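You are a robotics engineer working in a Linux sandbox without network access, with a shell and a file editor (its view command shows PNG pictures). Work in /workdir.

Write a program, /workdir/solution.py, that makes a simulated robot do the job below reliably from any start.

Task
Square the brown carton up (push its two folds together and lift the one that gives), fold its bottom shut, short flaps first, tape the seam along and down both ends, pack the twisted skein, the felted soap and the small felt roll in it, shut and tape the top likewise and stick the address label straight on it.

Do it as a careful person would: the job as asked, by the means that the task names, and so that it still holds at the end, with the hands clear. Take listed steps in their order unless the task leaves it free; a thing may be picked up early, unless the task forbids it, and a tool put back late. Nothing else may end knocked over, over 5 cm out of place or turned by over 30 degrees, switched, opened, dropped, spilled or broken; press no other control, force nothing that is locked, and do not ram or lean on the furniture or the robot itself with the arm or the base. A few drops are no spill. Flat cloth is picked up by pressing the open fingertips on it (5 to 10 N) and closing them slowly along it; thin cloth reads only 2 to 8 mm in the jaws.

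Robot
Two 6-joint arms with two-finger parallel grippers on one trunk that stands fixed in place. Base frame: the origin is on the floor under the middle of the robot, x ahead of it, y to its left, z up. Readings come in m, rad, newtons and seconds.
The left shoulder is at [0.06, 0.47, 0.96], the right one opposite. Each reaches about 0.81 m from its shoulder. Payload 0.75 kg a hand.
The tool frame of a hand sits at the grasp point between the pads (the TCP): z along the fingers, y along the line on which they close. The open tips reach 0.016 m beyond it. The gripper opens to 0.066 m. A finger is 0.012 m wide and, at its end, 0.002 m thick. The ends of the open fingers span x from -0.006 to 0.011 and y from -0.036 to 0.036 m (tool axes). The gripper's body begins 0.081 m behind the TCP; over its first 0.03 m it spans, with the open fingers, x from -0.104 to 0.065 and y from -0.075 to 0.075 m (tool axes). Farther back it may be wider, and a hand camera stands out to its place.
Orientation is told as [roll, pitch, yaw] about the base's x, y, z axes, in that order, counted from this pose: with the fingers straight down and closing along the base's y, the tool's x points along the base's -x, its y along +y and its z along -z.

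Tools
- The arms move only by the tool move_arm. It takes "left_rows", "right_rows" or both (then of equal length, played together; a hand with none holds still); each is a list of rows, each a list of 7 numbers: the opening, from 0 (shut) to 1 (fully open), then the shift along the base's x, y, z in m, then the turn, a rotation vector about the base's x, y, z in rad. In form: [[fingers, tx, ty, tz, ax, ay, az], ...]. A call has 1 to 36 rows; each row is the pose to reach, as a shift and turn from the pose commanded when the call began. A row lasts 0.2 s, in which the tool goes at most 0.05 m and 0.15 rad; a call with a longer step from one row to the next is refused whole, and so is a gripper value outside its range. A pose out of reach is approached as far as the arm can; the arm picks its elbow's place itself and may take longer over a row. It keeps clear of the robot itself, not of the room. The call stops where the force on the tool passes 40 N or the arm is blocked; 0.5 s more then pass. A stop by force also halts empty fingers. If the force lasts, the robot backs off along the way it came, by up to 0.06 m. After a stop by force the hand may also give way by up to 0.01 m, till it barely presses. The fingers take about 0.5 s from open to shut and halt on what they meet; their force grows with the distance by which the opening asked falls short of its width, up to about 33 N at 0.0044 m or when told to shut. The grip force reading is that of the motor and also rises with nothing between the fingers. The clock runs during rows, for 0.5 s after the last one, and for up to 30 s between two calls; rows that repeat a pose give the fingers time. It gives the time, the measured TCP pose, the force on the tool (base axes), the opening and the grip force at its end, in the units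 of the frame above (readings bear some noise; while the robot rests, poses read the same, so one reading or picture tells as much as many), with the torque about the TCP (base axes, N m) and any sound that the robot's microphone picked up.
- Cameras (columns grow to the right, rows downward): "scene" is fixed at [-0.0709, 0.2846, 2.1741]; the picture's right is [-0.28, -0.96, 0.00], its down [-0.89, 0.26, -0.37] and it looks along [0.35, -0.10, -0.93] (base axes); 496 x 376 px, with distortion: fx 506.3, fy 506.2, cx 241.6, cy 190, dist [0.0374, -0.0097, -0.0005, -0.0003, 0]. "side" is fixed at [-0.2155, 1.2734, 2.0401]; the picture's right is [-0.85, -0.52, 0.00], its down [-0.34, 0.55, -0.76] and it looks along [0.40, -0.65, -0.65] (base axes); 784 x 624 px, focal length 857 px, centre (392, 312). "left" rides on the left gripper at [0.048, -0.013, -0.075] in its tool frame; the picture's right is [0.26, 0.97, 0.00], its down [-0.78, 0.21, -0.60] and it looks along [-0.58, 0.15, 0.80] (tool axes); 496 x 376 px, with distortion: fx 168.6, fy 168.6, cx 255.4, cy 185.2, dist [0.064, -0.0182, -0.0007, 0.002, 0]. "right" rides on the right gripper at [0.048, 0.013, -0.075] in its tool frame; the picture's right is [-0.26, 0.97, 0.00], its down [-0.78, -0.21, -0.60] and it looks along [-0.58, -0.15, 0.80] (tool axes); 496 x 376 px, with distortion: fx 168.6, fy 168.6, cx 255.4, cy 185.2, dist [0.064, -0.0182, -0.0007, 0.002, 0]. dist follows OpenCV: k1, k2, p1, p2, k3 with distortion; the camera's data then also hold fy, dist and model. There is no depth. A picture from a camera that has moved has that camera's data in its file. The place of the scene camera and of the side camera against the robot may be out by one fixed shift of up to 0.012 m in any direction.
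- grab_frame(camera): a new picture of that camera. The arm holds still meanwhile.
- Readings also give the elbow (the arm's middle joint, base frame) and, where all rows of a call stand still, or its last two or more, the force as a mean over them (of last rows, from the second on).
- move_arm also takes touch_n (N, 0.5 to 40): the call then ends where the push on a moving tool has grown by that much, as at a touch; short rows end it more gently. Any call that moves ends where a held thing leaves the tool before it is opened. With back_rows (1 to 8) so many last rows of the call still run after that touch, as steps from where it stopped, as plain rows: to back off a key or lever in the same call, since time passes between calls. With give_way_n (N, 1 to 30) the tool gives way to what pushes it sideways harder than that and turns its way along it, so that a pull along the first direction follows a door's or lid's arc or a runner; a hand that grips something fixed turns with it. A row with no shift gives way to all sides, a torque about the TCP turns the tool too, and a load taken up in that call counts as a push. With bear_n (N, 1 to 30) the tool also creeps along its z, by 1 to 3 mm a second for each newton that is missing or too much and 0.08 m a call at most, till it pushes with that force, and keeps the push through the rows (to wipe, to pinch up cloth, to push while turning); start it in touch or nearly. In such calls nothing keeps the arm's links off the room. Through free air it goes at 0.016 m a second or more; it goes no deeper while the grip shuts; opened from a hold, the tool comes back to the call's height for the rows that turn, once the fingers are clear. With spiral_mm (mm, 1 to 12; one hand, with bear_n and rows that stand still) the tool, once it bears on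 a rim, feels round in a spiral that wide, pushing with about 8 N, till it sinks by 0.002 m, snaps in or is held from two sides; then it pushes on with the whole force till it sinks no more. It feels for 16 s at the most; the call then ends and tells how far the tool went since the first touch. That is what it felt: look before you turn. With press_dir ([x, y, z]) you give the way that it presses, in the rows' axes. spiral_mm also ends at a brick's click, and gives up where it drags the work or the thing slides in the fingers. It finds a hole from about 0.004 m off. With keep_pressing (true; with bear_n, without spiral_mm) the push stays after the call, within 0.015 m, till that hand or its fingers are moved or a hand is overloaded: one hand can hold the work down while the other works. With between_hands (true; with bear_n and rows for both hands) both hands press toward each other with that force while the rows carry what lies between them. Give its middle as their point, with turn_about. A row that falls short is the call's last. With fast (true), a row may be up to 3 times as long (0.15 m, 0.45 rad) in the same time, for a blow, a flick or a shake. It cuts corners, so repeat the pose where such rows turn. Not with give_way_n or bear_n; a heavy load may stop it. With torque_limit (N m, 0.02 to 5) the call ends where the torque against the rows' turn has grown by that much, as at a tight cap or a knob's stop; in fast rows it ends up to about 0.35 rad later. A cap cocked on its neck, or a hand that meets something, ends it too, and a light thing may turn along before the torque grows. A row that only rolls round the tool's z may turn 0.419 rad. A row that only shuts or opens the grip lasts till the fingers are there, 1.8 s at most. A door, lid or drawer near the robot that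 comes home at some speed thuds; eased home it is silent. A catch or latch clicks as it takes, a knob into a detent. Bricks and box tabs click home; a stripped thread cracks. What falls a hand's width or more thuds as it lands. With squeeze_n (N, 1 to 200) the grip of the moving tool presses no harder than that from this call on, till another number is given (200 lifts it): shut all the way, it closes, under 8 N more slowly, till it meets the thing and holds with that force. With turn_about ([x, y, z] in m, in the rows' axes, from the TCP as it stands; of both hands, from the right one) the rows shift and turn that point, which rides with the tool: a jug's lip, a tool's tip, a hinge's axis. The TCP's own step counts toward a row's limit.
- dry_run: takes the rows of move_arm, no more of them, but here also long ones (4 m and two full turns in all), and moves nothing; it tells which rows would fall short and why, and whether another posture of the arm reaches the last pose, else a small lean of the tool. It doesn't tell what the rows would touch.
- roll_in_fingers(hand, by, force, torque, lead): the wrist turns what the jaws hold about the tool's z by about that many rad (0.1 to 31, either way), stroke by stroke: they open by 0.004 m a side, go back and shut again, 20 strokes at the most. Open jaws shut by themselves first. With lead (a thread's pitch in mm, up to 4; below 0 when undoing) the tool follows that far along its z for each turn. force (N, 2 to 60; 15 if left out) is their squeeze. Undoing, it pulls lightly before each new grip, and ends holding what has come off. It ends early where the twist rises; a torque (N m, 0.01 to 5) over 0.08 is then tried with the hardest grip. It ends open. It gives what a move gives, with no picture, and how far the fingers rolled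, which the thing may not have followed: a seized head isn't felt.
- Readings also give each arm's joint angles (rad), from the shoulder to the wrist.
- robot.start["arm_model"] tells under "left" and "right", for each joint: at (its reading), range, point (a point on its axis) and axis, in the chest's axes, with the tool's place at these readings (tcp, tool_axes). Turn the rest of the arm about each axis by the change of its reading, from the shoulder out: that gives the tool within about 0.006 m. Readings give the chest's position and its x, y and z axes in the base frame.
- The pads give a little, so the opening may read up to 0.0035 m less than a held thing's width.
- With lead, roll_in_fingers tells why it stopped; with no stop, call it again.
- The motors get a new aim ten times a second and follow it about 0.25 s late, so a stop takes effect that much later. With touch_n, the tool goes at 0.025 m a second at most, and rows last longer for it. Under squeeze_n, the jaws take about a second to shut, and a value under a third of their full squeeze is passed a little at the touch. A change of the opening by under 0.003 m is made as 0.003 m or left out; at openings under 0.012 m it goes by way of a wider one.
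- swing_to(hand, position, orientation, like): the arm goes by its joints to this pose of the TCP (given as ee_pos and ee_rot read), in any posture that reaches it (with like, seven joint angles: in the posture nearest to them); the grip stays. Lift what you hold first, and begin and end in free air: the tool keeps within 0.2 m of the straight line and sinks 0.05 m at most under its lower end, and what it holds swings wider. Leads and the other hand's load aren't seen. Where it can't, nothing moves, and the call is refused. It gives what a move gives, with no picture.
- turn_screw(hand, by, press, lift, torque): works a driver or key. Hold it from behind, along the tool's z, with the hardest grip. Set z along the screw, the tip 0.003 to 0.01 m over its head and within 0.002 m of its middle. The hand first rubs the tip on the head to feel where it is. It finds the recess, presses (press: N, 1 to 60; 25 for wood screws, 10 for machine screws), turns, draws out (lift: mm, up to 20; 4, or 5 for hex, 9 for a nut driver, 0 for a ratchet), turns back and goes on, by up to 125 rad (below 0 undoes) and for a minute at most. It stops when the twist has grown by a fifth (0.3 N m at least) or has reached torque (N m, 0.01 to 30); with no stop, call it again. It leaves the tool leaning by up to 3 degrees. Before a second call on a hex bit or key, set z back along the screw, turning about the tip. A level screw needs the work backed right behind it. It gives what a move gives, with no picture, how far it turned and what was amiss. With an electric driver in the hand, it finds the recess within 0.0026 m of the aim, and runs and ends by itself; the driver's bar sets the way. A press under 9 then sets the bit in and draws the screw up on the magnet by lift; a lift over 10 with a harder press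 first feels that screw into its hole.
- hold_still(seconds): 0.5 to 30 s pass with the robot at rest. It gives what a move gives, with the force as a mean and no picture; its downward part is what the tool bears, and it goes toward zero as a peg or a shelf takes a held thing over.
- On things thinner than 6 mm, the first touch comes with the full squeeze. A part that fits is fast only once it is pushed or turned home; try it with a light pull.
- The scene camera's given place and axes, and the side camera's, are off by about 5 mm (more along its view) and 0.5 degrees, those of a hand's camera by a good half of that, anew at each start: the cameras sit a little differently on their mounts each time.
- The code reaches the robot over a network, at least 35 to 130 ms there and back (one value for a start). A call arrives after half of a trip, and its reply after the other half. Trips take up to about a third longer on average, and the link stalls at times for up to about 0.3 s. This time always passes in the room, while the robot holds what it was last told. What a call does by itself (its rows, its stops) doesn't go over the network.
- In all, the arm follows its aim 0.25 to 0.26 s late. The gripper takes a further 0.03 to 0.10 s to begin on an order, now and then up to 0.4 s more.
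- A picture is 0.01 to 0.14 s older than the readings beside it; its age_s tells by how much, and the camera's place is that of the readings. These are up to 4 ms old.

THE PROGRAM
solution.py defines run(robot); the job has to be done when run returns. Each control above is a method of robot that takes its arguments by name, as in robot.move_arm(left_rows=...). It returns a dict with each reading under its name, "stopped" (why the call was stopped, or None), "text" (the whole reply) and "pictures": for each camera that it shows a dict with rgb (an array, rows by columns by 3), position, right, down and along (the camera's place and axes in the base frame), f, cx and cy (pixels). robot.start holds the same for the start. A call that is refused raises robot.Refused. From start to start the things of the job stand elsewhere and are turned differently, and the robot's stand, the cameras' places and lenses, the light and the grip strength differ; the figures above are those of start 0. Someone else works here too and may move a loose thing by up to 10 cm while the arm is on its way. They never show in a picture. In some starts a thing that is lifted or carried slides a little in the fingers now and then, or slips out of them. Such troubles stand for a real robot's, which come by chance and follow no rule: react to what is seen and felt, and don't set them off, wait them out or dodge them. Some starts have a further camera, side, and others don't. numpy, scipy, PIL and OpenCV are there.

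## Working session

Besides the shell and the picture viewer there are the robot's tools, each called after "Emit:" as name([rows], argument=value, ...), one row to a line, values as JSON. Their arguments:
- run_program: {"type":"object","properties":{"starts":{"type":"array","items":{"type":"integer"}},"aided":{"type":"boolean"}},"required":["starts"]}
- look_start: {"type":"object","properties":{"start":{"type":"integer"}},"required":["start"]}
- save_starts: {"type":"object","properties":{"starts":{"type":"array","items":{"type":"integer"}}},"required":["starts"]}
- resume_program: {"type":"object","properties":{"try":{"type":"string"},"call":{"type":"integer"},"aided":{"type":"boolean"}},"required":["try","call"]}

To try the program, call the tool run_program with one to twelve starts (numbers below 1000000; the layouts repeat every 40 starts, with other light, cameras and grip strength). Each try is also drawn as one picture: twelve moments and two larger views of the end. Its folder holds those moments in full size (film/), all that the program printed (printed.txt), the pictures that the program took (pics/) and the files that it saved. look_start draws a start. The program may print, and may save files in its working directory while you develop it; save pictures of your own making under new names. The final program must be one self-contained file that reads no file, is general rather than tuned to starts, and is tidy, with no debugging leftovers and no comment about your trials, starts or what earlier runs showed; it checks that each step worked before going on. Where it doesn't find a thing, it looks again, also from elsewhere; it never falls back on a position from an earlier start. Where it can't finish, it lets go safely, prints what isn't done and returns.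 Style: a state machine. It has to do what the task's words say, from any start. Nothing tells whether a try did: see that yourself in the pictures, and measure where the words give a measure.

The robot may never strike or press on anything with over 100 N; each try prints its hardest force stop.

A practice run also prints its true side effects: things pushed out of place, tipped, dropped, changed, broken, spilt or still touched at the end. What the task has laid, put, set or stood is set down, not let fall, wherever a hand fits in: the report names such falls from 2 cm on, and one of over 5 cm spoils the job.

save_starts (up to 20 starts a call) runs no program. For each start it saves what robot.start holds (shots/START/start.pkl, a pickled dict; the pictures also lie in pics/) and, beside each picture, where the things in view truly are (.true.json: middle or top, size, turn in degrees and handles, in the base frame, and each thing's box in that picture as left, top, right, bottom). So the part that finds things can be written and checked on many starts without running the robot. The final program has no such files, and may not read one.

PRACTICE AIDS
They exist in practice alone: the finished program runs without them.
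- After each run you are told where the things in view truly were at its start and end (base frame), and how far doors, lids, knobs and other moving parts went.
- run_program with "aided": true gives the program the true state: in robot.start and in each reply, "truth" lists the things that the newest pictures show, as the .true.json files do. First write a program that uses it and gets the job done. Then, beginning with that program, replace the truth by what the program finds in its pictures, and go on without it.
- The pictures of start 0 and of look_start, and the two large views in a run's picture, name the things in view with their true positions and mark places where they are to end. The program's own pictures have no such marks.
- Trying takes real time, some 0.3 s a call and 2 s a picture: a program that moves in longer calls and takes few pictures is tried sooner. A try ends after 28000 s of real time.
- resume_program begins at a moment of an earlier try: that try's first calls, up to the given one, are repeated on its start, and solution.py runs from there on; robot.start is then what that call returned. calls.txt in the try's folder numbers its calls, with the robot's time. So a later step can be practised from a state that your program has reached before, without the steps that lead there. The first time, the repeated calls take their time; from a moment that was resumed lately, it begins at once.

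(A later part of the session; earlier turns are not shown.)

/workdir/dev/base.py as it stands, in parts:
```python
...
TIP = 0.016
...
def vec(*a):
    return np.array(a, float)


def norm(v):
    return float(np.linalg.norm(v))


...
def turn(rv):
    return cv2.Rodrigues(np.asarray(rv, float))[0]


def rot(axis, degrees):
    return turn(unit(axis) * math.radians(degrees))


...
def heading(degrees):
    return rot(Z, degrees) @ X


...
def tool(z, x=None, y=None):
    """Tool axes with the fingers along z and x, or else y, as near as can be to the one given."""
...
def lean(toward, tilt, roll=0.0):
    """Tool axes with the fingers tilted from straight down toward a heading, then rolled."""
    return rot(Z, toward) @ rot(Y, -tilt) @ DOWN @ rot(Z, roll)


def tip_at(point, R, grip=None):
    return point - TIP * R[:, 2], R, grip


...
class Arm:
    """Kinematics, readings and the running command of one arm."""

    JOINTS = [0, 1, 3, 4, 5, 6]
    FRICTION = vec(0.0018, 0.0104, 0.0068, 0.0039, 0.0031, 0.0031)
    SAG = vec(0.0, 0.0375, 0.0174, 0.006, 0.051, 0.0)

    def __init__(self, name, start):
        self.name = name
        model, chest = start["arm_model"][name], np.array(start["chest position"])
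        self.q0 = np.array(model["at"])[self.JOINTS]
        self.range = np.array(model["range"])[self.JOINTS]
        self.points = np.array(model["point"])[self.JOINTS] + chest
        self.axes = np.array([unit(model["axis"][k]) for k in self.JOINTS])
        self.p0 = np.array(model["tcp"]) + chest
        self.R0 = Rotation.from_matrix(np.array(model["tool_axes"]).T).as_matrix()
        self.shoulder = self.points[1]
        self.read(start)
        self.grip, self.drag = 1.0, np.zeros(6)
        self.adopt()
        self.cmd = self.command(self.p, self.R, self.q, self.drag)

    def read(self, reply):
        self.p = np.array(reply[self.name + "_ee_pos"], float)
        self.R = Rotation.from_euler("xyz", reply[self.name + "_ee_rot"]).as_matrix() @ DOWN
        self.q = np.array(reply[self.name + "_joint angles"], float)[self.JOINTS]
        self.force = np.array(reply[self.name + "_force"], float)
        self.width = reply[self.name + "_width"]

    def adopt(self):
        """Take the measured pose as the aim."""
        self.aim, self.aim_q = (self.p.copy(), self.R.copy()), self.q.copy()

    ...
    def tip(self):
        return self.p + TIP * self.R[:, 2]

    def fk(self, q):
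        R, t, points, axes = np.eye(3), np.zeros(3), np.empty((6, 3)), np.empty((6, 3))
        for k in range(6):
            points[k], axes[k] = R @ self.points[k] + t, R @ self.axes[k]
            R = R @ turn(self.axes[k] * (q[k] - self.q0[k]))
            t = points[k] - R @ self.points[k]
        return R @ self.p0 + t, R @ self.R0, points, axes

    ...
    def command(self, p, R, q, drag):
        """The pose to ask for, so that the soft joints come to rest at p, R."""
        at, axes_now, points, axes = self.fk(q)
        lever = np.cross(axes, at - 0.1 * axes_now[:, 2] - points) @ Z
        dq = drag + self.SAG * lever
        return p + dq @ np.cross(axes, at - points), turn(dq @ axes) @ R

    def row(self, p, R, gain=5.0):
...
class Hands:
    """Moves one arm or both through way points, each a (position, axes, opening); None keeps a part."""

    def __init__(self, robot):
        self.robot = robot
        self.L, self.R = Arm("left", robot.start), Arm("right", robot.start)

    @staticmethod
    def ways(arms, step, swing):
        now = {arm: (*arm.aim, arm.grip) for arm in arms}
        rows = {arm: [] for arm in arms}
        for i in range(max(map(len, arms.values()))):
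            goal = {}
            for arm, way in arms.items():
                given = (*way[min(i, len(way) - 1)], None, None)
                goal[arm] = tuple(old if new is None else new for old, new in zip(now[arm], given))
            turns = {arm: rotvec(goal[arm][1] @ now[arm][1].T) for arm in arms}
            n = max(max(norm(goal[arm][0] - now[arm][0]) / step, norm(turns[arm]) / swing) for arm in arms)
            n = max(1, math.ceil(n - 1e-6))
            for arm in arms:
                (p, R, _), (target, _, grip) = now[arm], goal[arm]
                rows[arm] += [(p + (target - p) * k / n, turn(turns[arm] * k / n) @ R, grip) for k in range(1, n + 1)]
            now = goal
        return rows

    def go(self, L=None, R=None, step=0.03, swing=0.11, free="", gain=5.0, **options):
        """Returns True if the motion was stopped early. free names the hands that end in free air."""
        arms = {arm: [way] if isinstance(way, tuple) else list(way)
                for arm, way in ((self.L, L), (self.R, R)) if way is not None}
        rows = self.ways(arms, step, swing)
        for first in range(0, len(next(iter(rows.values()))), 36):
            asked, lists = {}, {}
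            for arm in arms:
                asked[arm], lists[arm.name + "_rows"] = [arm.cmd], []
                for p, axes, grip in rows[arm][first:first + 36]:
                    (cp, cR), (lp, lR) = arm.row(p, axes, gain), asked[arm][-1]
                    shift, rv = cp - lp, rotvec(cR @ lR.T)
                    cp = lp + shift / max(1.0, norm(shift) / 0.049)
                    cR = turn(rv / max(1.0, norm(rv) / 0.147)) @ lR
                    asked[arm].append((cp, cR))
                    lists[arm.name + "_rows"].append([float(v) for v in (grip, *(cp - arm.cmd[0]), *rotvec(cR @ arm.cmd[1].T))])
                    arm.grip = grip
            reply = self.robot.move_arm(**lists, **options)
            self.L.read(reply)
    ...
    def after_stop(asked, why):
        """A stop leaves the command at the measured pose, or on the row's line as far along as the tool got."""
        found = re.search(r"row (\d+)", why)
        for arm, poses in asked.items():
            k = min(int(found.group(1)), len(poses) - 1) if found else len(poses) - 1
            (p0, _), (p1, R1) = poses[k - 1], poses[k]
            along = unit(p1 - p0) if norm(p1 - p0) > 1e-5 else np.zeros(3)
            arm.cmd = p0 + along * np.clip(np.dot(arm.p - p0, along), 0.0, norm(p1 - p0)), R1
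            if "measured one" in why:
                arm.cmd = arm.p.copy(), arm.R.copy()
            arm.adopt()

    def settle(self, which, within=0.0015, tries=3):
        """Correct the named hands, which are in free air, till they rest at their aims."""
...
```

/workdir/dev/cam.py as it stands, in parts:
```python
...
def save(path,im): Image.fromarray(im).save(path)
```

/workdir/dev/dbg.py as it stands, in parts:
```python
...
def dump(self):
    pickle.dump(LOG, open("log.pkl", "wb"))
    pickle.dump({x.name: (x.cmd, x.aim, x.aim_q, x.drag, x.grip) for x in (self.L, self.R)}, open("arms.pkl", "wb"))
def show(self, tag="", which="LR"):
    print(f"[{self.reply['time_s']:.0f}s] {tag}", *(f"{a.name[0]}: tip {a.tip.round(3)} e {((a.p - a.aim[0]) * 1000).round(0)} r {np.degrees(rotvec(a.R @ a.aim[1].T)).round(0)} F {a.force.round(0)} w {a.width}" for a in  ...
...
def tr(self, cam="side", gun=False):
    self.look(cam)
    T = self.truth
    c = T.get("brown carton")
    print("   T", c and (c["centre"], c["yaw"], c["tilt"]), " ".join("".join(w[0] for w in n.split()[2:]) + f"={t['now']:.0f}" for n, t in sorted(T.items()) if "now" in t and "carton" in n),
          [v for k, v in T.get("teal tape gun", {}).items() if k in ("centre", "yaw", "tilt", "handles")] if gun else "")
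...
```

View /workdir/tmp/a.png

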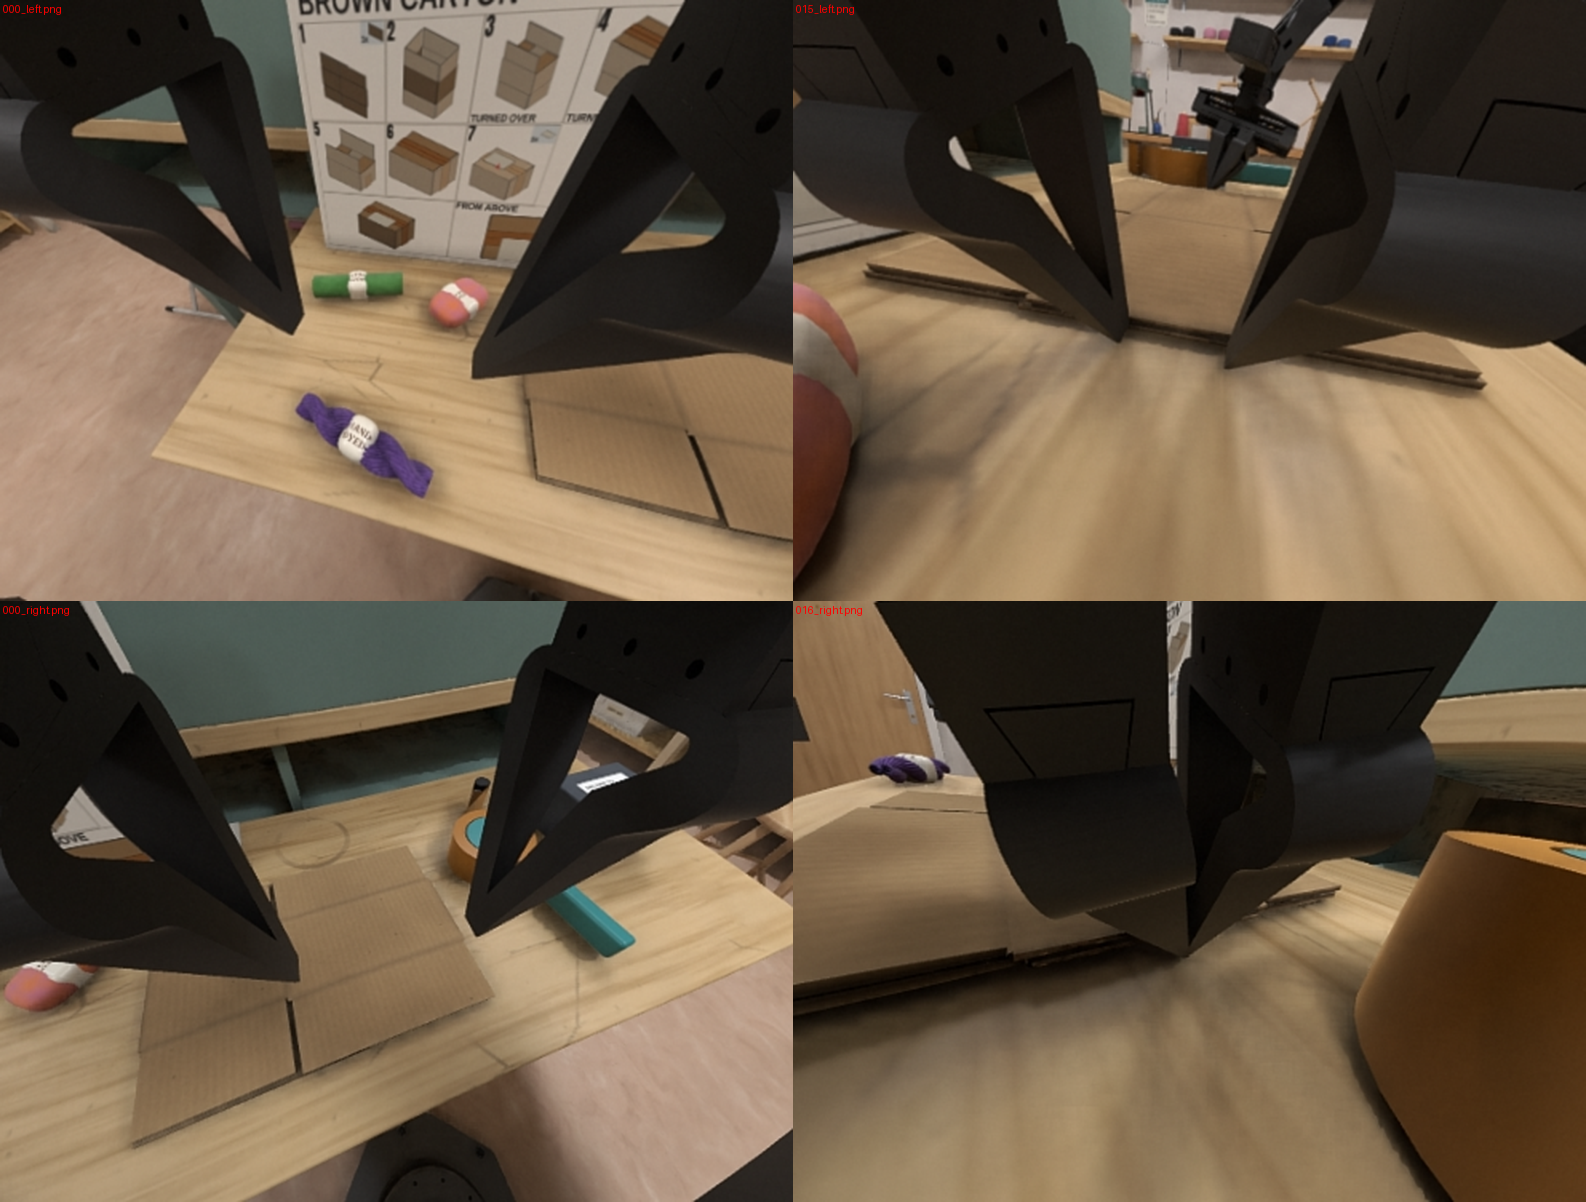

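```bash
cd /workdir; python3 - <<'EOF'
from PIL import Image
a=Image.open('runs/016_start1/pics/015_left.png').rotate(180).crop((110,160,230,220)).resize((960,480),Image.BICUBIC)
b=Image.open('runs/016_start1/pics/016_right.png').rotate(180).crop((110,190,230,250)).resize((960,480),Image.BICUBIC)
import numpy as np
im=np.vstack([np.array(a.convert('RGB')),np.array(b.convert('RGB'))]).astype(float)
Image.fromarray((255*(im/255)**0.55).astype('uint8')).save('tmp/a.png')
EOF
```

```text
(no output)
```

View /workdir/tmp/a.png

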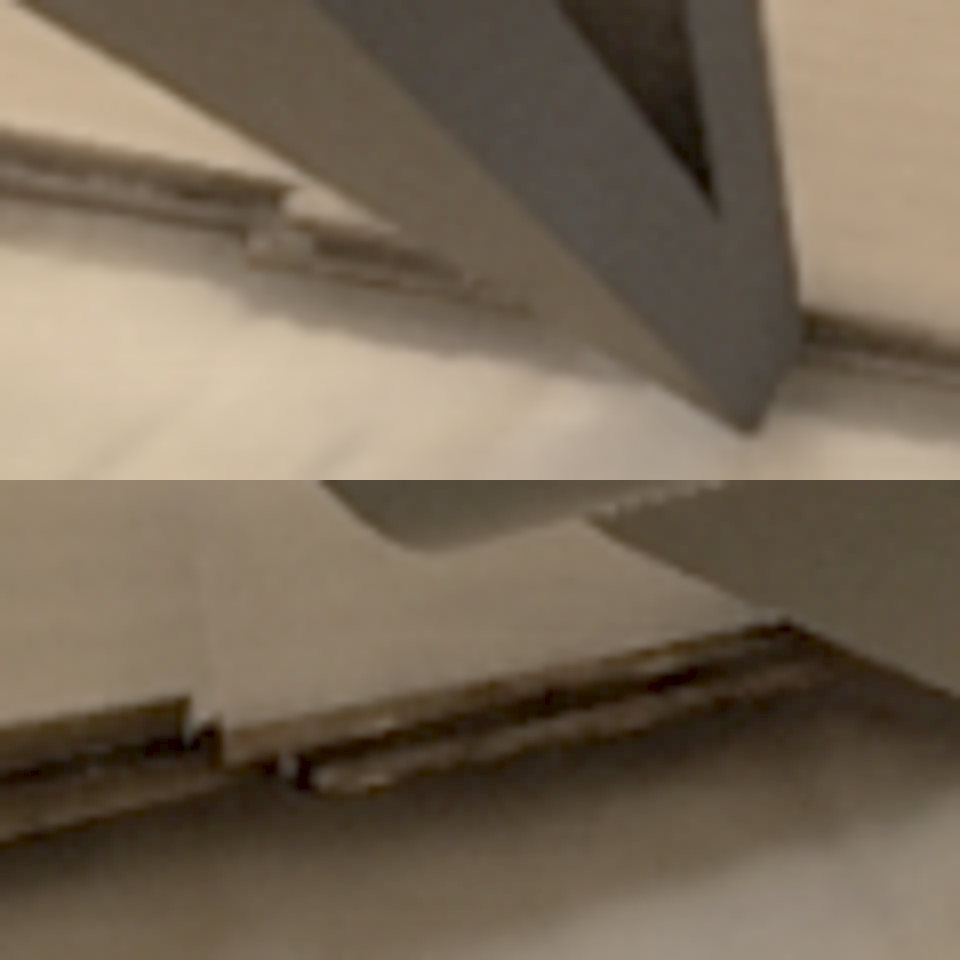

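```bash
cd /workdir/dev; cat > e3.py <<'EOF'
def square(b, c, yaw):
    e = heading(yaw); n = np.cross(Z, e)
    lf = c - 0.105 * e; hinge = c + 0.105 * e; rf = hinge + 0.14 * e
    RL = lean(yaw, 14); RR = tool(-Z - 0.5 * e + 0.35 * n, y=-n)
    pl = lf - 0.012 * e; pr = rf + 0.016 * e
    b.go(L=tip_at(pl + 0.10 * Z, RL, 0.6), R=tip_at(pr + 0.10 * Z, RR, 0), free="LR")
    b.go(L=tip_at(pl + 0.02 * Z, RL), R=tip_at(pr + 0.02 * Z, RR), step=0.02, free="LR"); b.show()
    b.go(L=tip_at(pl + 0.004 * Z, RL), R=tip_at(pr - 0.001 * Z, RR), step=0.003); b.show("touch")
    zl, zr = b.L.tip[2] - 0.74, b.R.tip[2] - 0.74
    zr += 0.002
    b.go(L=tip_at(pl + zl * Z, RL), R=tip_at(pr + zr * Z, RR), step=0.005); b.show()
    b.go(L=tip_at(pl + 0.015 * e + zl * Z, RL), R=tip_at(pr - 0.02 * e + zr * Z, RR), step=0.005); b.show(); b.tr()
    for f, dz, dx in ((8, 0, 0.005), (12, 0.01, 0.004), (16, 0.01, 0.004), (20, 0.005, 0.004), (23, 0.005, 0.003), (26, 0.005, 0.003)):
        b.go(L=[(b.L.aim[0] - 0.7 * dx * X,)] + [(None,)] * 6, R=[(b.R.aim[0] + dz * Z - dx * X,)] + [(None,)] * 6, step=0.003, bear_n=f, between_hands=True, keep_pressing=True); b.show(f); b.tr()
    b.dump()

def run(robot):
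    b = Hands(robot)
    square(b, vec(0.465, 0.11, 0.74), -90.0)
EOF
cat base.py dbg.py e3.py > ../solution.py
```

```text
(no output)
```

Emit:
run_program(starts=[1], aided=true)

```text
start 1: the program ran to its end; ended at 24 s after 18 calls; force stops 0; side effects: none; picture: runs/018_start1/film.png
truly, at the start (base frame, m): brown carton middle [0.465, 0.11, 0.742], turned -90.0 degrees; twisted skein middle [0.337, 0.382, 0.758], turned -107.0 degrees; brown carton inside top [0.42, 0.11, 0.813], turned -90.0 degrees; felted soap middle [0.532, 0.296, 0.756], turned -39.0 degrees; small felt roll middle [0.535, 0.441, 0.759], turned 103.0 degrees; address label middle [0.495, -0.41, 0.815], turned -90.0 degrees; brown carton back bottom flap middle [0.379, -0.03, 0.751], turned to 0.0 degrees (shut 90.0, open 0.0); brown carton back wall middle [0.465, -0.03, 0.751], turned to 178.0 degrees (shut 90.0, open 0.0); brown carton front bottom flap middle [0.379, 0.11, 0.742], turned to 0.0 degrees (shut 90.0, open 0.0); brown carton left bottom flap middle [0.383, 0.145, 0.748], turned to 0.0 degrees (shut 90.0, open 0.0); brown carton left wall middle [0.465, 0.145, 0.748], turned to 2.0 degrees (shut 90.0, open 0.0); brown carton back top flap middle [0.551, -0.03, 0.751], turned to 0.0 degrees (shut 90.0, open 0.0); brown carton front top flap middle [0.551, 0.11, 0.742], turned to 0.0 degrees (shut 90.0, open 0.0); brown carton left top flap middle [0.547, 0.145, 0.748], turned to 0.0 degrees (shut 90.0, open 0.0); teal tape gun middle [0.489, -0.243, 0.769], turned 6.0 degrees; leaflet middle [0.684, 0.32, 0.887], turned -90.0 degrees
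truly, at the end (base frame, m): brown carton middle [0.476, 0.093, 0.742], turned -89.0 degrees; twisted skein middle [0.337, 0.382, 0.758], turned -107.0 degrees; brown carton inside top [0.432, 0.092, 0.813], turned -89.0 degrees; felted soap middle [0.532, 0.296, 0.756], turned -39.0 degrees; small felt roll middle [0.535, 0.441, 0.759], turned 103.0 degrees; address label middle [0.495, -0.41, 0.815], turned -90.0 degrees; brown carton left wall middle [0.475, 0.128, 0.748], turned to 2.0 degrees (shut 90.0, open 0.0); brown carton right wall middle [0.48, -0.082, 0.744], turned to 2.0 degrees (shut 90.0, open 0.0); brown carton back wall middle [0.479, -0.047, 0.751], turned to 178.0 degrees (shut 90.0, open 0.0); brown carton left top flap middle [0.558, 0.13, 0.748], turned to 0.0 degrees (shut 90.0, open 0.0); brown carton right top flap middle [0.562, -0.08, 0.744], turned to -0.0 degrees (shut 90.0, open 0.0); brown carton left bottom flap middle [0.393, 0.127, 0.748], turned to 0.0 degrees (shut 90.0, open 0.0); brown carton back top flap middle [0.565, -0.045, 0.751], turned to 0.0 degrees (shut 90.0, open 0.0); brown carton back bottom flap middle [0.393, -0.049, 0.751], turned to 0.0 degrees (shut 90.0, open 0.0); brown carton front top flap middle [0.562, 0.095, 0.742], turned to 0.0 degrees (shut 90.0, open 0.0); brown carton front bottom flap middle [0.39, 0.091, 0.742], turned to 0.3 degrees (shut 90.0, open 0.0)
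truly, parts that move: brown carton back bottom flap turns from 90 (shut) to 0 (open) degrees: 0 at the start, 0 to 0 on the way, 0 at the end; brown carton back wall turns from 90 (shut) to 0 (open) degrees: 178 at the start, 174.3 to 178 on the way, 178 at the end; brown carton front bottom flap turns from 90 (shut) to 0 (open) degrees: 0 at the start, 0 to 0.3 on the way, 0.3 at the end; brown carton left bottom flap turns from 90 (shut) to 0 (open) degrees: 0 at the start, 0 to 0 on the way, 0 at the end; brown carton left wall turns from 90 (shut) to 0 (open) degrees: 2 at the start, 2 to 5.7 on the way, 2 at the end; brown carton back top flap turns from 90 (shut) to 0 (open) degrees: 0 at the start, 0 to 0 on the way, 0 at the end; brown carton front top flap turns from 90 (shut) to 0 (open) degrees: 0 at the start, 0 to 0 on the way, 0 at the end; brown carton left top flap turns from 90 (shut) to 0 (open) degrees: 0 at the start, 0 to 0 on the way, 0 at the end
.465 0.228 0.759] e [-0.  1. -1.] r [0. 0. 0.] F [ 2. -1.  2.] w 0.0399 r: tip [ 0.464 -0.151  0.76 ] e [-1.  0.  0.] r [-0.  0.  0.] F [-1. -2.  3.] w 0.0
[7s] touch l: tip [0.464 0.228 0.744] e [-1.  1.  0.] r [0. 0. 0.] F [-4.  3.  8.] w 0.0396 r: tip [ 0.465 -0.15   0.742] e [0. 1. 3.] r [ 1.  0. -0.] F [-9. -8. 13.] w 0.0
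[8s]  l: tip [0.464 0.228 0.745] e [-1.  1.  0.] r [0. 0. 0.] F [-5.  2. 10.] w 0.0393 r: tip [ 0.465 -0.151  0.742] e [-0.  0. -2.] r [ 0.  0. -0.] F [ 4.  4. -6.] w 0.0
[10s]  l: tip [0.466 0.216 0.745] e [1. 4. 0.] r [0. 0. 0.] F [-6.  4.  3.] w 0.0399 r: tip [ 0.465 -0.133  0.742] e [-0. -2. -2.] r [-0.  0.  0.] F [-4. -5.  3.] w 0.0
   T ([0.466, 0.107, 0.742], -91.0, 0) bbf=0 btf=0 bw=178 fbf=0 ftf=0 lbf=0 ltf=0 lw=2 
[12s] 8 l: tip [0.47  0.214 0.748] e [9. 2. 3.] r [ 1. -0.  2.] F [-6. 12.  3.] w 0.0399 r: tip [ 0.471 -0.133  0.745] e [11. -2.  0.] r [-0.  0. -2.] F [ -6. -13.   4.] w 0.0
   T ([0.468, 0.107, 0.743], -91.0, 0) bbf=0 btf=0 bw=178 fbf=0 ftf=0 lbf=0 ltf=0 lw=2 
[14s] 12 l: tip [0.472 0.213 0.746] e [13.  1.  2.] r [ 1. -0.  3.] F [-10.  17.   5.] w 0.0399 r: tip [ 0.474 -0.134  0.746] e [18. -3. -8.] r [-1.  0. -4.] F [ -5. -16.  -1.] w 0.0
   T ([0.471, 0.106, 0.742], -91.0, 0) bbf=0 btf=0 bw=177 fbf=0 ftf=0 lbf=0 ltf=0 lw=3 
[17s] 16 l: tip [0.475 0.213 0.746] e [19.  0.  2.] r [ 2. -0.  3.] F [-10.  22.   6.] w 0.0399 r: tip [ 0.478 -0.135  0.749] e [ 26.  -3. -15.] r [-2.  1. -5.] F [ -3. -19.  -2.] w 0.0
   T ([0.474, 0.106, 0.742], -90.0, 0) bbf=0 btf=0 bw=176 fbf=0 ftf=0 lbf=0 ltf=0 lw=4 
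[20s] 20 l: tip [0.476 0.213 0.746] e [23.  1.  2.] r [2. 0. 3.] F [-10.  26.   7.] w 0.0401 r: tip [ 0.484 -0.134  0.753] e [ 36.  -2. -16.] r [-2.  1. -6.] F [ -3. -25.  -1.] w 0.0
   T ([0.477, 0.107, 0.742], -90.0, 0) bbf=0 btf=0 bw=174 fbf=0 ftf=0 lbf=0 ltf=0 lw=6 rbf=0 
  STOP stopped in row 4 (right hand): the arm was blocked (hand on something outside); the commanded pose is now the measured one
[21s] 23 l: tip [0.477 0.214 0.746] e [0. 0. 0.] r [0. 0. 0.] F [-1.  1.  1.] w 0.0399 r: tip [ 0.484 -0.135  0.753] e [0. 0. 0.] r [0. 0. 0.] F [-1. -1. -0.] w 0.0
   T ([0.477, 0.106, 0.742], -90.0, 0) bbf=0 btf=0 bw=175 fbf=0 ftf=0 lbf=0 ltf=0 lw=5 rbf=0 
[23s] 26 l: tip [0.48  0.163 0.763] e [  4. -50.  17.] r [-1. -2.  0.] F [-7.  4.  2.] w 0.0399 r: tip [ 0.485 -0.086  0.773] e [ 4. 49. 15.] r [ 1. -1. -0.] F [-7. -6.  2.] w 0.0
   T ([0.476, 0.093, 0.742], -89.0, 0) bbf=0 btf=0 bw=178 fbf=0 ftf=0 lbf=0 ltf=0 lw=2
```

```bash
cd /workdir/dev; python3 - <<'EOF'
s=open('base.py').read()
s=s.replace('''    SAG = vec(0.0, 0.0375, 0.0174, 0.006, 0.051, 0.0)
''','''    SAG = vec(0.0, 0.0375, 0.0174, 0.006, 0.051, 0.0)
    GIVE = 1 / vec(70, 250, 230, 80, 150, 80)
''')
s=s.replace("self.grip, self.drag = 1.0, np.zeros(6)","self.grip, self.drag, self.push = 1.0, np.zeros(6), np.zeros(3)")
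s=s.replace('''        dq = drag + self.SAG * lever
        return p + dq @ np.cross(axes, at - points), turn(dq @ axes) @ R
''','''        dq = drag + self.SAG * lever + self.GIVE * (np.cross(axes, at - points) @ self.push)
        there, axes_there = self.fk(q + dq)[:2]
        return p + there - at, axes_there @ axes_now.T @ R
''')
s=s.replace('''"""Moves one arm or both through way points, each a (position, axes, opening); None keeps a part."""''','''"""Moves one arm or both through way points, each (position, axes, opening, push); None keeps a part."""''')
s=s.replace("now = {arm: (*arm.aim, arm.grip) for arm in arms}","now = {arm: (*arm.aim, arm.grip, arm.push) for arm in arms}")
s=s.replace("given = (*way[min(i, len(way) - 1)], None, None)","given = (*way[min(i, len(way) - 1)], None, None, None)")
s=s.replace('''            n = max(max(norm(goal[arm][0] - now[arm][0]) / step, norm(turns[arm]) / swing) for arm in arms)
''','''            n = max(max(norm(goal[arm][0] - now[arm][0]) / step, norm(turns[arm]) / swing,
                        norm(goal[arm][3] - now[arm][3]) / 2.5) for arm in arms)
''')
s=s.replace('''                (p, R, _), (target, _, grip) = now[arm], goal[arm]
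                rows[arm] += [(p + (target - p) * k / n, turn(turns[arm] * k / n) @ R, grip) for k in range(1, n + 1)]
''','''                (p, R, _, push), (target, _, grip, pushed) = now[arm], goal[arm]
                rows[arm] += [(p + (target - p) * k, turn(turns[arm] * k) @ R, grip, push + (pushed - push) * k)
                              for k in np.arange(1, n + 1) / n]
''')
s=s.replace('''                for p, axes, grip in rows[arm][first:first + 36]:
''','''                for p, axes, grip, arm.push in rows[arm][first:first + 36]:
''')
s=s.replace('''def tip_at(point, R, grip=None):
    return point - TIP * R[:, 2], R, grip''','''def tip_at(point, R, grip=None, push=None):
    return point - TIP * R[:, 2], R, grip, push''')
s=s.replace('''            arm.adopt()

    def settle''','''            arm.push = np.zeros(3)
            arm.adopt()

    def settle''')
open('base.py','w').write(s)
EOF
cat > e3.py <<'EOF'
def square(b, c, yaw):
    e = heading(yaw); n = np.cross(Z, e)
    lf = c - 0.105 * e; hinge = c + 0.105 * e; rf = hinge + 0.14 * e
    RL = lean(yaw, 14); RR = tool(-Z - 0.5 * e + 0.35 * n, y=-n)
    pl = lf - 0.012 * e; pr = rf + 0.016 * e
    b.go(L=tip_at(pl + 0.10 * Z, RL, 0.6), R=tip_at(pr + 0.10 * Z, RR, 0), free="LR")
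    b.go(L=tip_at(pl + 0.02 * Z, RL), R=tip_at(pr + 0.02 * Z, RR), step=0.02, free="LR"); b.show()
    b.go(L=tip_at(pl + 0.002 * Z, RL), R=tip_at(pr - 0.001 * Z, RR), step=0.003); b.show("touch")
    zl, zr = b.L.tip[2] - 0.74, b.R.tip[2] - 0.74
    zr += 0.002
    b.go(L=tip_at(pl + zl * Z, RL), R=tip_at(pr + zr * Z, RR), step=0.005); b.show()
    b.go(L=tip_at(pl + 0.012 * e + zl * Z, RL, None, 1 * e), R=tip_at(pr - 0.016 * e + zr * Z, RR, None, -1 * e), step=0.005); b.show(); b.tr()
    pl, pr = b.L.tip.copy(), b.R.tip.copy(); pr[2] = 0.74 + zr
    def arc(th):
        t = math.radians(th)
        return pr + 0.14 * (math.cos(t) - 1) * e + (0.14 * math.sin(t) - 0.015 * th / 90) * Z
    def force(th):
        return min(16, 1 + 2.5 / math.sin(math.radians(th + 2)))
    def at(ts):
        b.go(L=[tip_at(pl, lean(yaw, np.interp(t, [30, 85], [14, 52])), None, force(t) * e - 3 * Z) for t in ts],
             R=[tip_at(arc(t), rot(n, 15 * t / 90) @ RR, None, -force(t) * e) for t in ts], step=0.01)
        b.show(ts[-1]); b.tr()
    at([0]); at([2, 4, 6, 8, 10]); at([14, 18, 22, 26, 30]); at([40, 50, 60]); at([70, 80, 90])
    b.go(R=tip_at(arc(90) + 0.07 * e, b.R.aim[1], None, 0 * e), step=0.01); b.show(); b.tr()
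    b.go(R=tip_at(arc(90) + 0.12 * e, b.R.aim[1], None, 0 * e), step=0.01); b.show(); b.tr()

def run(robot):
    b = Hands(robot)
    square(b, vec(0.465, 0.11, 0.74), -90.0)
    robot.hold_still(seconds=10); b.tr()
    b.dump()
EOF
cat base.py dbg.py e3.py > ../solution.py
```

```text
(no output)
```

Emit:
run_program(starts=[1], aided=true)

```text
start 1: the program ran to its end; ended at 35 s after 22 calls; force stops 0; side effects: order left is still touched; order soap is still touched; picture: runs/019_start1/film.png
truly, at the start (base frame, m): brown carton middle [0.465, 0.11, 0.742], turned -90.0 degrees; twisted skein middle [0.337, 0.382, 0.758], turned -107.0 degrees; brown carton inside top [0.42, 0.11, 0.813], turned -90.0 degrees; felted soap middle [0.532, 0.296, 0.756], turned -39.0 degrees; small felt roll middle [0.535, 0.441, 0.759], turned 103.0 degrees; address label middle [0.495, -0.41, 0.815], turned -90.0 degrees; brown carton back bottom flap middle [0.379, -0.03, 0.751], turned to 0.0 degrees (shut 90.0, open 0.0); brown carton back wall middle [0.465, -0.03, 0.751], turned to 178.0 degrees (shut 90.0, open 0.0); brown carton front bottom flap middle [0.379, 0.11, 0.742], turned to 0.0 degrees (shut 90.0, open 0.0); brown carton left bottom flap middle [0.383, 0.145, 0.748], turned to 0.0 degrees (shut 90.0, open 0.0); brown carton left wall middle [0.465, 0.145, 0.748], turned to 2.0 degrees (shut 90.0, open 0.0); brown carton back top flap middle [0.551, -0.03, 0.751], turned to 0.0 degrees (shut 90.0, open 0.0); brown carton front top flap middle [0.551, 0.11, 0.742], turned to 0.0 degrees (shut 90.0, open 0.0); brown carton left top flap middle [0.547, 0.145, 0.748], turned to 0.0 degrees (shut 90.0, open 0.0); teal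 tape gun middle [0.489, -0.243, 0.769], turned 6.0 degrees; leaflet middle [0.684, 0.32, 0.887], turned -90.0 degrees
truly, at the end (base frame, m): brown carton middle [0.466, 0.109, 0.745], turned -92.0 degrees; twisted skein middle [0.337, 0.382, 0.758], turned -107.0 degrees; brown carton inside top [0.422, 0.109, 0.817], turned -92.0 degrees; felted soap middle [0.532, 0.296, 0.756], turned -39.0 degrees; small felt roll middle [0.535, 0.441, 0.759], turned 103.0 degrees; address label middle [0.495, -0.41, 0.815], turned -90.0 degrees; brown carton left wall middle [0.468, 0.158, 0.792], turned to 36.9 degrees (shut 90.0, open 0.0); brown carton left bottom flap middle [0.386, 0.161, 0.792], turned to 0.0 degrees (shut 90.0, open 0.0); brown carton left top flap middle [0.551, 0.155, 0.792], turned to 0.0 degrees (shut 90.0, open 0.0); brown carton right wall middle [0.46, -0.054, 0.783], turned to 36.9 degrees (shut 90.0, open 0.0); brown carton back wall middle [0.462, -0.005, 0.829], turned to 143.1 degrees (shut 90.0, open 0.0); brown carton front bottom flap middle [0.38, 0.112, 0.745], turned to 0.2 degrees (shut 90.0, open 0.0); brown carton right top flap middle [0.542, -0.057, 0.782], turned to -0.0 degrees (shut 90.0, open 0.0); brown carton front top flap middle [0.553, 0.106, 0.745], turned to -0.0 degrees (shut 90.0, open 0.0); brown carton right bottom flap middle [0.378, -0.051, 0.782], turned to -0.0 degrees (shut 90.0, open 0.0); brown carton back top flap middle [0.548, -0.009, 0.829], turned to 0.0 degrees (shut 90.0, open 0.0)
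truly, parts that move: brown carton back bottom flap turns from 90 (shut) to 0 (open) degrees: 0 at the start, 0 to 0 on the way, 0 at the end; brown carton back wall turns from 90 (shut) to 0 (open) degrees: 178 at the start, 86.6 to 178 on the way, 143.1 at the end; brown carton front bottom flap turns from 90 (shut) to 0 (open) degrees: 0 at the start, 0 to 0.2 on the way, 0.2 at the end; brown carton left bottom flap turns from 90 (shut) to 0 (open) degrees: 0 at the start, 0 to 0 on the way, 0 at the end; brown carton left wall turns from 90 (shut) to 0 (open) degrees: 2 at the start, 2 to 93.4 on the way, 36.9 at the end; brown carton back top flap turns from 90 (shut) to 0 (open) degrees: 0 at the start, 0 to 0 on the way, 0 at the end; brown carton front top flap turns from 90 (shut) to 0 (open) degrees: 0 at the start, 0 to 0 on the way, -0 at the end; brown carton left top flap turns from 90 (shut) to 0 (open) degrees: 0 at the start, 0 to 0 on the way, 0 at the end
.465 -0.15   0.742] e [0. 1. 3.] r [ 0.  0. -0.] F [-11.  -8.  15.] w 0.0
[8s]  l: tip [0.463 0.228 0.745] e [-2.  1.  0.] r [0. 0. 0.] F [-1. -1.  2.] w 0.0394 r: tip [ 0.464 -0.151  0.742] e [-1. -0. -2.] r [0. 0. 0.] F [ 6.  4. -6.] w 0.0
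[10s]  l: tip [0.465 0.215 0.745] e [-0. -0.  1.] r [ 0. -0. -0.] F [-6.  4.  2.] w 0.0399 r: tip [ 0.463 -0.134  0.743] e [-2.  1. -1.] r [-0.  0.  0.] F [-4. -5.  3.] w 0.0
   T ([0.466, 0.106, 0.742], -91.0, 0) bbf=0 btf=0 bw=178 fbf=0 ftf=0 lbf=0 ltf=0 lw=2 
[12s] 0 l: tip [0.467 0.214 0.747] e [ 2. -1.  1.] r [ 0. -0.  0.] F [-4. 17.  3.] w 0.0399 r: tip [ 0.463 -0.133  0.743] e [ 0.  1. -1.] r [ 0.  0. -0.] F [  2. -14.  -1.] w 0.0
   T ([0.469, 0.107, 0.742], -92.0, 0) bbf=0 btf=0 bw=178 fbf=0 ftf=0 lbf=0 ltf=0 lw=2 
[13s] 10 l: tip [0.467 0.215 0.747] e [ 2. -0.  1.] r [1. 0. 1.] F [-2. 14.  2.] w 0.0399 r: tip [ 0.461 -0.131  0.761] e [-2.  1. -6.] r [-0.  0.  0.] F [ 5. -7. -5.] w 0.0
   T ([0.468, 0.107, 0.742], -92.0, 0) bbf=0 btf=0 bw=171 fbf=0 ftf=0 lbf=0 ltf=0 lw=9 rbf=-0 
[15s] 30 l: tip [0.47  0.219 0.746] e [5. 5. 1.] r [ 1. -0.  1.] F [ 2.  8. -1.] w 0.0399 r: tip [ 0.466 -0.121  0.804] e [ 3. -5. -6.] r [-1.  0. -0.] F [-1. -8. -3.] w 0.0
   T ([0.472, 0.112, 0.752], -92.0, 6) bbf=0 btf=0 bw=167 fbf=0 ftf=-0 lbf=0 ltf=0 lw=13 rbf=-0 
[18s] 60 l: tip [0.474 0.225 0.749] e [ 9. 10.  4.] r [ 0. -0.  1.] F [ 2.  9. 12.] w 0.0399 r: tip [ 0.463 -0.064  0.857] e [-0.  1.  1.] r [-0. -0. -0.] F [-7. -8.  2.] w 0.0
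   T ([0.469, 0.113, 0.744], -93.0, 1) bbf=0 btf=0 bw=122 fbf=0 ftf=-0 lbf=0 ltf=0 lw=58 rbf=-0 rw=58 
[20s] 90 l: tip [0.474 0.223 0.752] e [8. 8. 7.] r [-0. -2.  1.] F [-1.  9. 16.] w 0.0396 r: tip [0.465 0.009 0.88 ] e [ 2.  3. 11.] r [ 1. -1. -0.] F [-4. -7.  6.] w 0.0
   T ([0.466, 0.109, 0.746], -92.0, 2) bbf=0 btf=0 bw=87 fbf=0 ftf=-0 lbf=0 ltf=0 lw=93 rbf=-0 rw=93 
[22s]  l: tip [0.474 0.222 0.752] e [8. 8. 7.] r [-0. -2.  1.] F [-2.  7. 14.] w 0.0396 r: tip [ 0.463 -0.064  0.865] e [-0. -0. -5.] r [-0.  0. -0.] F [ 8.  5. -3.] w 0.0
   T ([0.466, 0.109, 0.745], -92.0, 2) bbf=0 btf=0 bw=140 fbf=0 ftf=-0 lbf=0 ltf=0 lw=40 rbf=-0 
[24s]  l: tip [0.473 0.222 0.752] e [8. 8. 7.] r [-1. -2.  1.] F [-2.  7. 14.] w 0.0396 r: tip [ 0.462 -0.113  0.867] e [-1.  1. -3.] r [-0.  0. -0.] F [ 6.  5. -4.] w 0.0
   T ([0.466, 0.109, 0.745], -92.0, 2) bbf=0 btf=0 bw=143 fbf=0 ftf=-0 lbf=0 ltf=0 lw=37 rbf=-0 
   T ([0.466, 0.109, 0.745], -92.0, 2) bbf=0 btf=0 bw=143 fbf=0 ftf=-0 lbf=0 ltf=0 lw=37 rbf=-0
```

```bash
cd /workdir/dev; cat > e3.py <<'EOF'
def square(b, c, yaw):
    e = heading(yaw); n = np.cross(Z, e)
    lf = c - 0.105 * e; hinge = c + 0.105 * e; rf = hinge + 0.14 * e
    RL = lean(yaw, 14)
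    def fork(point, a, push=None):
        R = tool(rot(n, a) @ -Z + 0.3 * n, y=rot(n, a) @ -e)
        return tip_at(point + 0.033 * R[:, 1], R, 1.0, push)
    pl = lf - 0.012 * e; pr = rf + 0.014 * e
    b.go(L=tip_at(pl + 0.10 * Z, RL, 0.6), R=fork(pr + 0.10 * Z, 18), free="LR")
    b.go(L=tip_at(pl + 0.02 * Z, RL), R=fork(pr + 0.02 * Z, 18), step=0.02, free="LR"); b.show()
    b.go(L=tip_at(pl + 0.002 * Z, RL), R=fork(pr - 0.001 * Z, 18), step=0.003); b.show("touch")
    rt = lambda: b.R.tip - 0.033 * b.R.R[:, 1]
    zl, zr = b.L.tip[2] - 0.74, rt()[2] - 0.74
    zr += 0.002
    b.go(L=tip_at(pl + zl * Z, RL), R=fork(pr + zr * Z, 18), step=0.005); b.show()
    b.go(L=tip_at(pl + 0.012 * e + zl * Z, RL, None, 1 * e), R=fork(pr - 0.014 * e + zr * Z, 18, -1 * e), step=0.005); b.show(); b.tr()
    pl, pr = b.L.tip.copy(), rt(); pr[2] = 0.74 + zr
    def slide(th):
        return np.interp(th, [30, 90], [0, 0.08]) * e
    def arc(th):
        t = math.radians(th)
        return pr + slide(th) + 0.14 * (math.cos(t) - 1) * e + (0.14 * math.sin(t) - np.interp(th, [30, 90], [0, 0.014])) * Z
    def force(th):
        return np.interp(th, [0, 10, 30, 60, 90], [17, 15, 9, 6, 5])
    def at(ts):
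        b.go(L=[tip_at(pl + slide(t), lean(yaw, np.interp(t, [30, 85], [14, 50])), None, force(t) * e) for t in ts],
             R=[fork(arc(t), 18, -force(t) * e) for t in ts], step=0.01)
        b.show(ts[-1]); b.tr()
    at([0]); at([2, 4, 6, 8, 10]); at([14, 18, 22, 26, 30]); at([40, 50, 60]); at([70, 80, 90])
    b.go(R=fork(arc(90) - 0.008 * Z, 25, -5 * e - 12 * Z), step=0.005); b.show(); b.tr()
    b.go(L=tip_at(pl + 0.08 * Z, b.L.aim[1], None, 0 * e)); b.go(L=tip_at(pl + 0.15 * Z - 0.1 * e, RL)); b.show(); b.tr()
    top = arc(90) - 0.008 * Z
    def over(th):
        t = math.radians(th)
        return top + 0.14 * math.cos(t) * e + 0.14 * (math.sin(t) - 1) * Z
    for end in (120, 150):
        b.go(R=[fork(over(t), 25, np.interp(t, [90, 120], [1, 0.3]) * (-4 * e - 10 * Z)) for t in range(95, end + 1, 5)], step=0.01); b.show(end, "R"); b.tr()
        b.go(R=[fork(over(t), 25, 0 * e) for t in range(end, 59, -10)], step=0.02); b.show(end, "R"); b.tr()

def run(robot):
    b = Hands(robot)
    square(b, vec(0.465, 0.11, 0.74), -90.0)
    robot.hold_still(seconds=10); b.tr()
    b.dump()
EOF
sed -i 's/for end in (120, 150):/for end in (150,):/; s/range(end, 59, -10)/range(end, 49, -10)/' e3.py
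cat base.py dbg.py e3.py > ../solution.py
```

```text
(no output)
```

Emit:
run_program(starts=[1], aided=true)

```text
start 1: the program ran to its end; ended at 46 s after 27 calls; force stops 1, the hardest at 40 N; side effects: none; picture: runs/020_start1/film.png
truly, at the start (base frame, m): brown carton middle [0.465, 0.11, 0.742], turned -90.0 degrees; twisted skein middle [0.337, 0.382, 0.758], turned -107.0 degrees; brown carton inside top [0.42, 0.11, 0.813], turned -90.0 degrees; felted soap middle [0.532, 0.296, 0.756], turned -39.0 degrees; small felt roll middle [0.535, 0.441, 0.759], turned 103.0 degrees; address label middle [0.495, -0.41, 0.815], turned -90.0 degrees; brown carton back bottom flap middle [0.379, -0.03, 0.751], turned to 0.0 degrees (shut 90.0, open 0.0); brown carton back wall middle [0.465, -0.03, 0.751], turned to 178.0 degrees (shut 90.0, open 0.0); brown carton front bottom flap middle [0.379, 0.11, 0.742], turned to 0.0 degrees (shut 90.0, open 0.0); brown carton left bottom flap middle [0.383, 0.145, 0.748], turned to 0.0 degrees (shut 90.0, open 0.0); brown carton left wall middle [0.465, 0.145, 0.748], turned to 2.0 degrees (shut 90.0, open 0.0); brown carton back top flap middle [0.551, -0.03, 0.751], turned to 0.0 degrees (shut 90.0, open 0.0); brown carton front top flap middle [0.551, 0.11, 0.742], turned to 0.0 degrees (shut 90.0, open 0.0); brown carton left top flap middle [0.547, 0.145, 0.748], turned to 0.0 degrees (shut 90.0, open 0.0); teal tape gun middle [0.489, -0.243, 0.769], turned 6.0 degrees; leaflet middle [0.684, 0.32, 0.887], turned -90.0 degrees
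truly, at the end (base frame, m): brown carton middle [0.489, 0.2, 0.742], turned -94.0 degrees; twisted skein middle [0.337, 0.382, 0.758], turned -107.0 degrees; brown carton inside top [0.445, 0.203, 0.813], turned -94.0 degrees; felted soap middle [0.535, 0.378, 0.756], turned -5.0 degrees; small felt roll middle [0.537, 0.472, 0.759], turned 101.0 degrees; address label middle [0.495, -0.41, 0.815], turned -90.0 degrees; teal tape gun middle [0.489, -0.243, 0.769], turned 6.0 degrees; brown carton left wall middle [0.492, 0.235, 0.748], turned to 2.0 degrees (shut 90.0, open 0.0); brown carton left bottom flap middle [0.409, 0.24, 0.748], turned to 0.2 degrees (shut 90.0, open 0.0); brown carton right wall middle [0.477, 0.025, 0.744], turned to 2.0 degrees (shut 90.0, open 0.0); leaflet middle [0.684, 0.32, 0.887], turned -90.0 degrees; brown carton left top flap middle [0.574, 0.229, 0.748], turned to 0.2 degrees (shut 90.0, open 0.0); brown carton front bottom flap middle [0.403, 0.206, 0.742], turned to 0.1 degrees (shut 90.0, open 0.0); brown carton right top flap middle [0.559, 0.019, 0.744], turned to 0.0 degrees (shut 90.0, open 0.0); brown carton back wall middle [0.479, 0.06, 0.751], turned to 178.0 degrees (shut 90.0, open 0.0); brown carton front top flap middle [0.575, 0.194, 0.742], turned to 0.1 degrees (shut 90.0, open 0.0)
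truly, parts that move: brown carton back bottom flap turns from 90 (shut) to 0 (open) degrees: 0 at the start, -1.2 to 0 on the way, -0.5 at the end; brown carton back wall turns from 90 (shut) to 0 (open) degrees: 178 at the start, 178 to 178 on the way, 178 at the end; brown carton front bottom flap turns from 90 (shut) to 0 (open) degrees: 0 at the start, 0 to 0.2 on the way, 0.1 at the end; brown carton left bottom flap turns from 90 (shut) to 0 (open) degrees: 0 at the start, 0 to 0.2 on the way, 0.2 at the end; brown carton left wall turns from 90 (shut) to 0 (open) degrees: 2 at the start, 2 to 2.1 on the way, 2 at the end; brown carton back top flap turns from 90 (shut) to 0 (open) degrees: 0 at the start, 0 to 0.4 on the way, 0.4 at the end; brown carton front top flap turns from 90 (shut) to 0 (open) degrees: 0 at the start, -0.1 to 0.1 on the way, 0.1 at the end; brown carton left top flap turns from 90 (shut) to 0 (open) degrees: 0 at the start, 0 to 0.2 on the way, 0.2 at the end
tip [0.469 0.215 0.746] e [ 3. -1.  2.] r [ 0. -1. -0.] F [-6. 19.  2.] w 0.0399 r: tip [ 0.464 -0.103  0.753] e [-1.  1. -1.] r [-1. -0.  2.] F [ -1. -16.   1.] w 0.0661
   T ([0.476, 0.108, 0.742], -93.0, 0) bbf=0 btf=0 bw=178 fbf=0 ftf=0 lbf=0 ltf=0 lw=2 
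[13s] 10 l: tip [0.468 0.215 0.746] e [ 2. -1.  2.] r [ 0. -0. -0.] F [-4. 16.  1.] w 0.0399 r: tip [ 0.46  -0.102  0.77 ] e [-4. -0. -8.] r [-1.  0.  1.] F [ -2. -15.  -6.] w 0.0661
   T ([0.474, 0.108, 0.747], -93.0, 3) bbf=0 btf=0 bw=178 fbf=0 ftf=0 lbf=0 ltf=0 lw=2 
[15s] 30 l: tip [0.47  0.22  0.746] e [4. 3. 1.] r [ 0. -0.  1.] F [-2. 12. -0.] w 0.0399 r: tip [ 0.469 -0.094  0.818] e [ 5. -8. -5.] r [-1. -0.  1.] F [ -1. -12.  -3.] w 0.066
   T ([0.478, 0.114, 0.762], -93.0, 11) bbf=0 btf=0 bw=178 fbf=0 ftf=0 lbf=0 ltf=0 lw=2 
  STOP stopped in row 6 (left hand): the force on the tool passed its limit at 40 N (the readings are from after the stop); the commanded pose is now the measured one
[17s] 60 l: tip [0.482 0.212 0.749] e [0. 0. 0.] r [0. 0. 0.] F [ 1. -2.  2.] w 0.0398 r: tip [ 0.472 -0.086  0.864] e [0. 0. 0.] r [0. 0. 0.] F [2. 2. 2.] w 0.066
   T ([0.485, 0.105, 0.778], -92.0, 20) bbf=0 btf=0 bw=178 fbf=0 ftf=0 lbf=0 ltf=0 lw=2 
[19s] 90 l: tip [0.486 0.163 0.758] e [19. 26. 14.] r [ 0. -2.  2.] F [-11.  25.  19.] w 0.0408 r: tip [ 0.488 -0.063  0.9  ] e [ 22. -19.  20.] r [-0. -3.  0.] F [ -8. -22.  10.] w 0.066
   T ([0.492, 0.077, 0.802], -89.0, 35) bbf=-0 btf=-0 bw=178 fbf=0 ftf=0 lbf=-0 ltf=0 lw=2 
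[21s]  l: tip [0.486 0.162 0.759] e [20. 25. 14.] r [ 0. -2.  2.] F [-10.  22.  16.] w 0.041 r: tip [ 0.489 -0.079  0.873] e [ 24. -33.  -2.] r [-2. -1. -1.] F [  5. -13.  11.] w 0.066
   T ([0.493, 0.071, 0.793], -89.0, 29) bbf=-1 btf=-0 bw=178 fbf=0 ftf=0 lbf=-0 ltf=0 lw=2 
[24s]  l: tip [0.472 0.319 0.902] e [5. 2. 7.] r [-0. -1. -1.] F [ 1.  0. -5.] w 0.0399 r: tip [ 0.451 -0.04   0.874] e [-13.   6.  -1.] r [-0.  0.  1.] F [-0. -1.  3.] w 0.066
   T ([0.485, 0.12, 0.788], -96.0, 26) bbf=-1 btf=-0 bw=178 fbf=0 ftf=0 lbf=0 ltf=0 lw=2 
[30s] 150 r: tip [0.465 0.073 0.807] e [ 0. -2.  2.] r [-0. -1. -0.] F [ -8. -13.   1.] w 0.066
   T ([0.494, 0.251, 0.769], -96.0, 15) bbf=-1 btf=-0 bw=178 fbf=0 ftf=-0 lbf=0 ltf=0 lw=2 
[35s] 150 r: tip [ 0.468 -0.137  0.848] e [ 3. -2.  5.] r [ 0. -0. -0.] F [ 7.  5. -2.] w 0.066
   T ([0.489, 0.2, 0.742], -94.0, 0) bbf=-0 btf=0 bw=178 fbf=0 ftf=0 lbf=0 ltf=0 lw=2 
   T ([0.489, 0.2, 0.742], -94.0, 0) bbf=-0 btf=0 bw=178 fbf=0 ftf=0 lbf=0 ltf=0 lw=2
```

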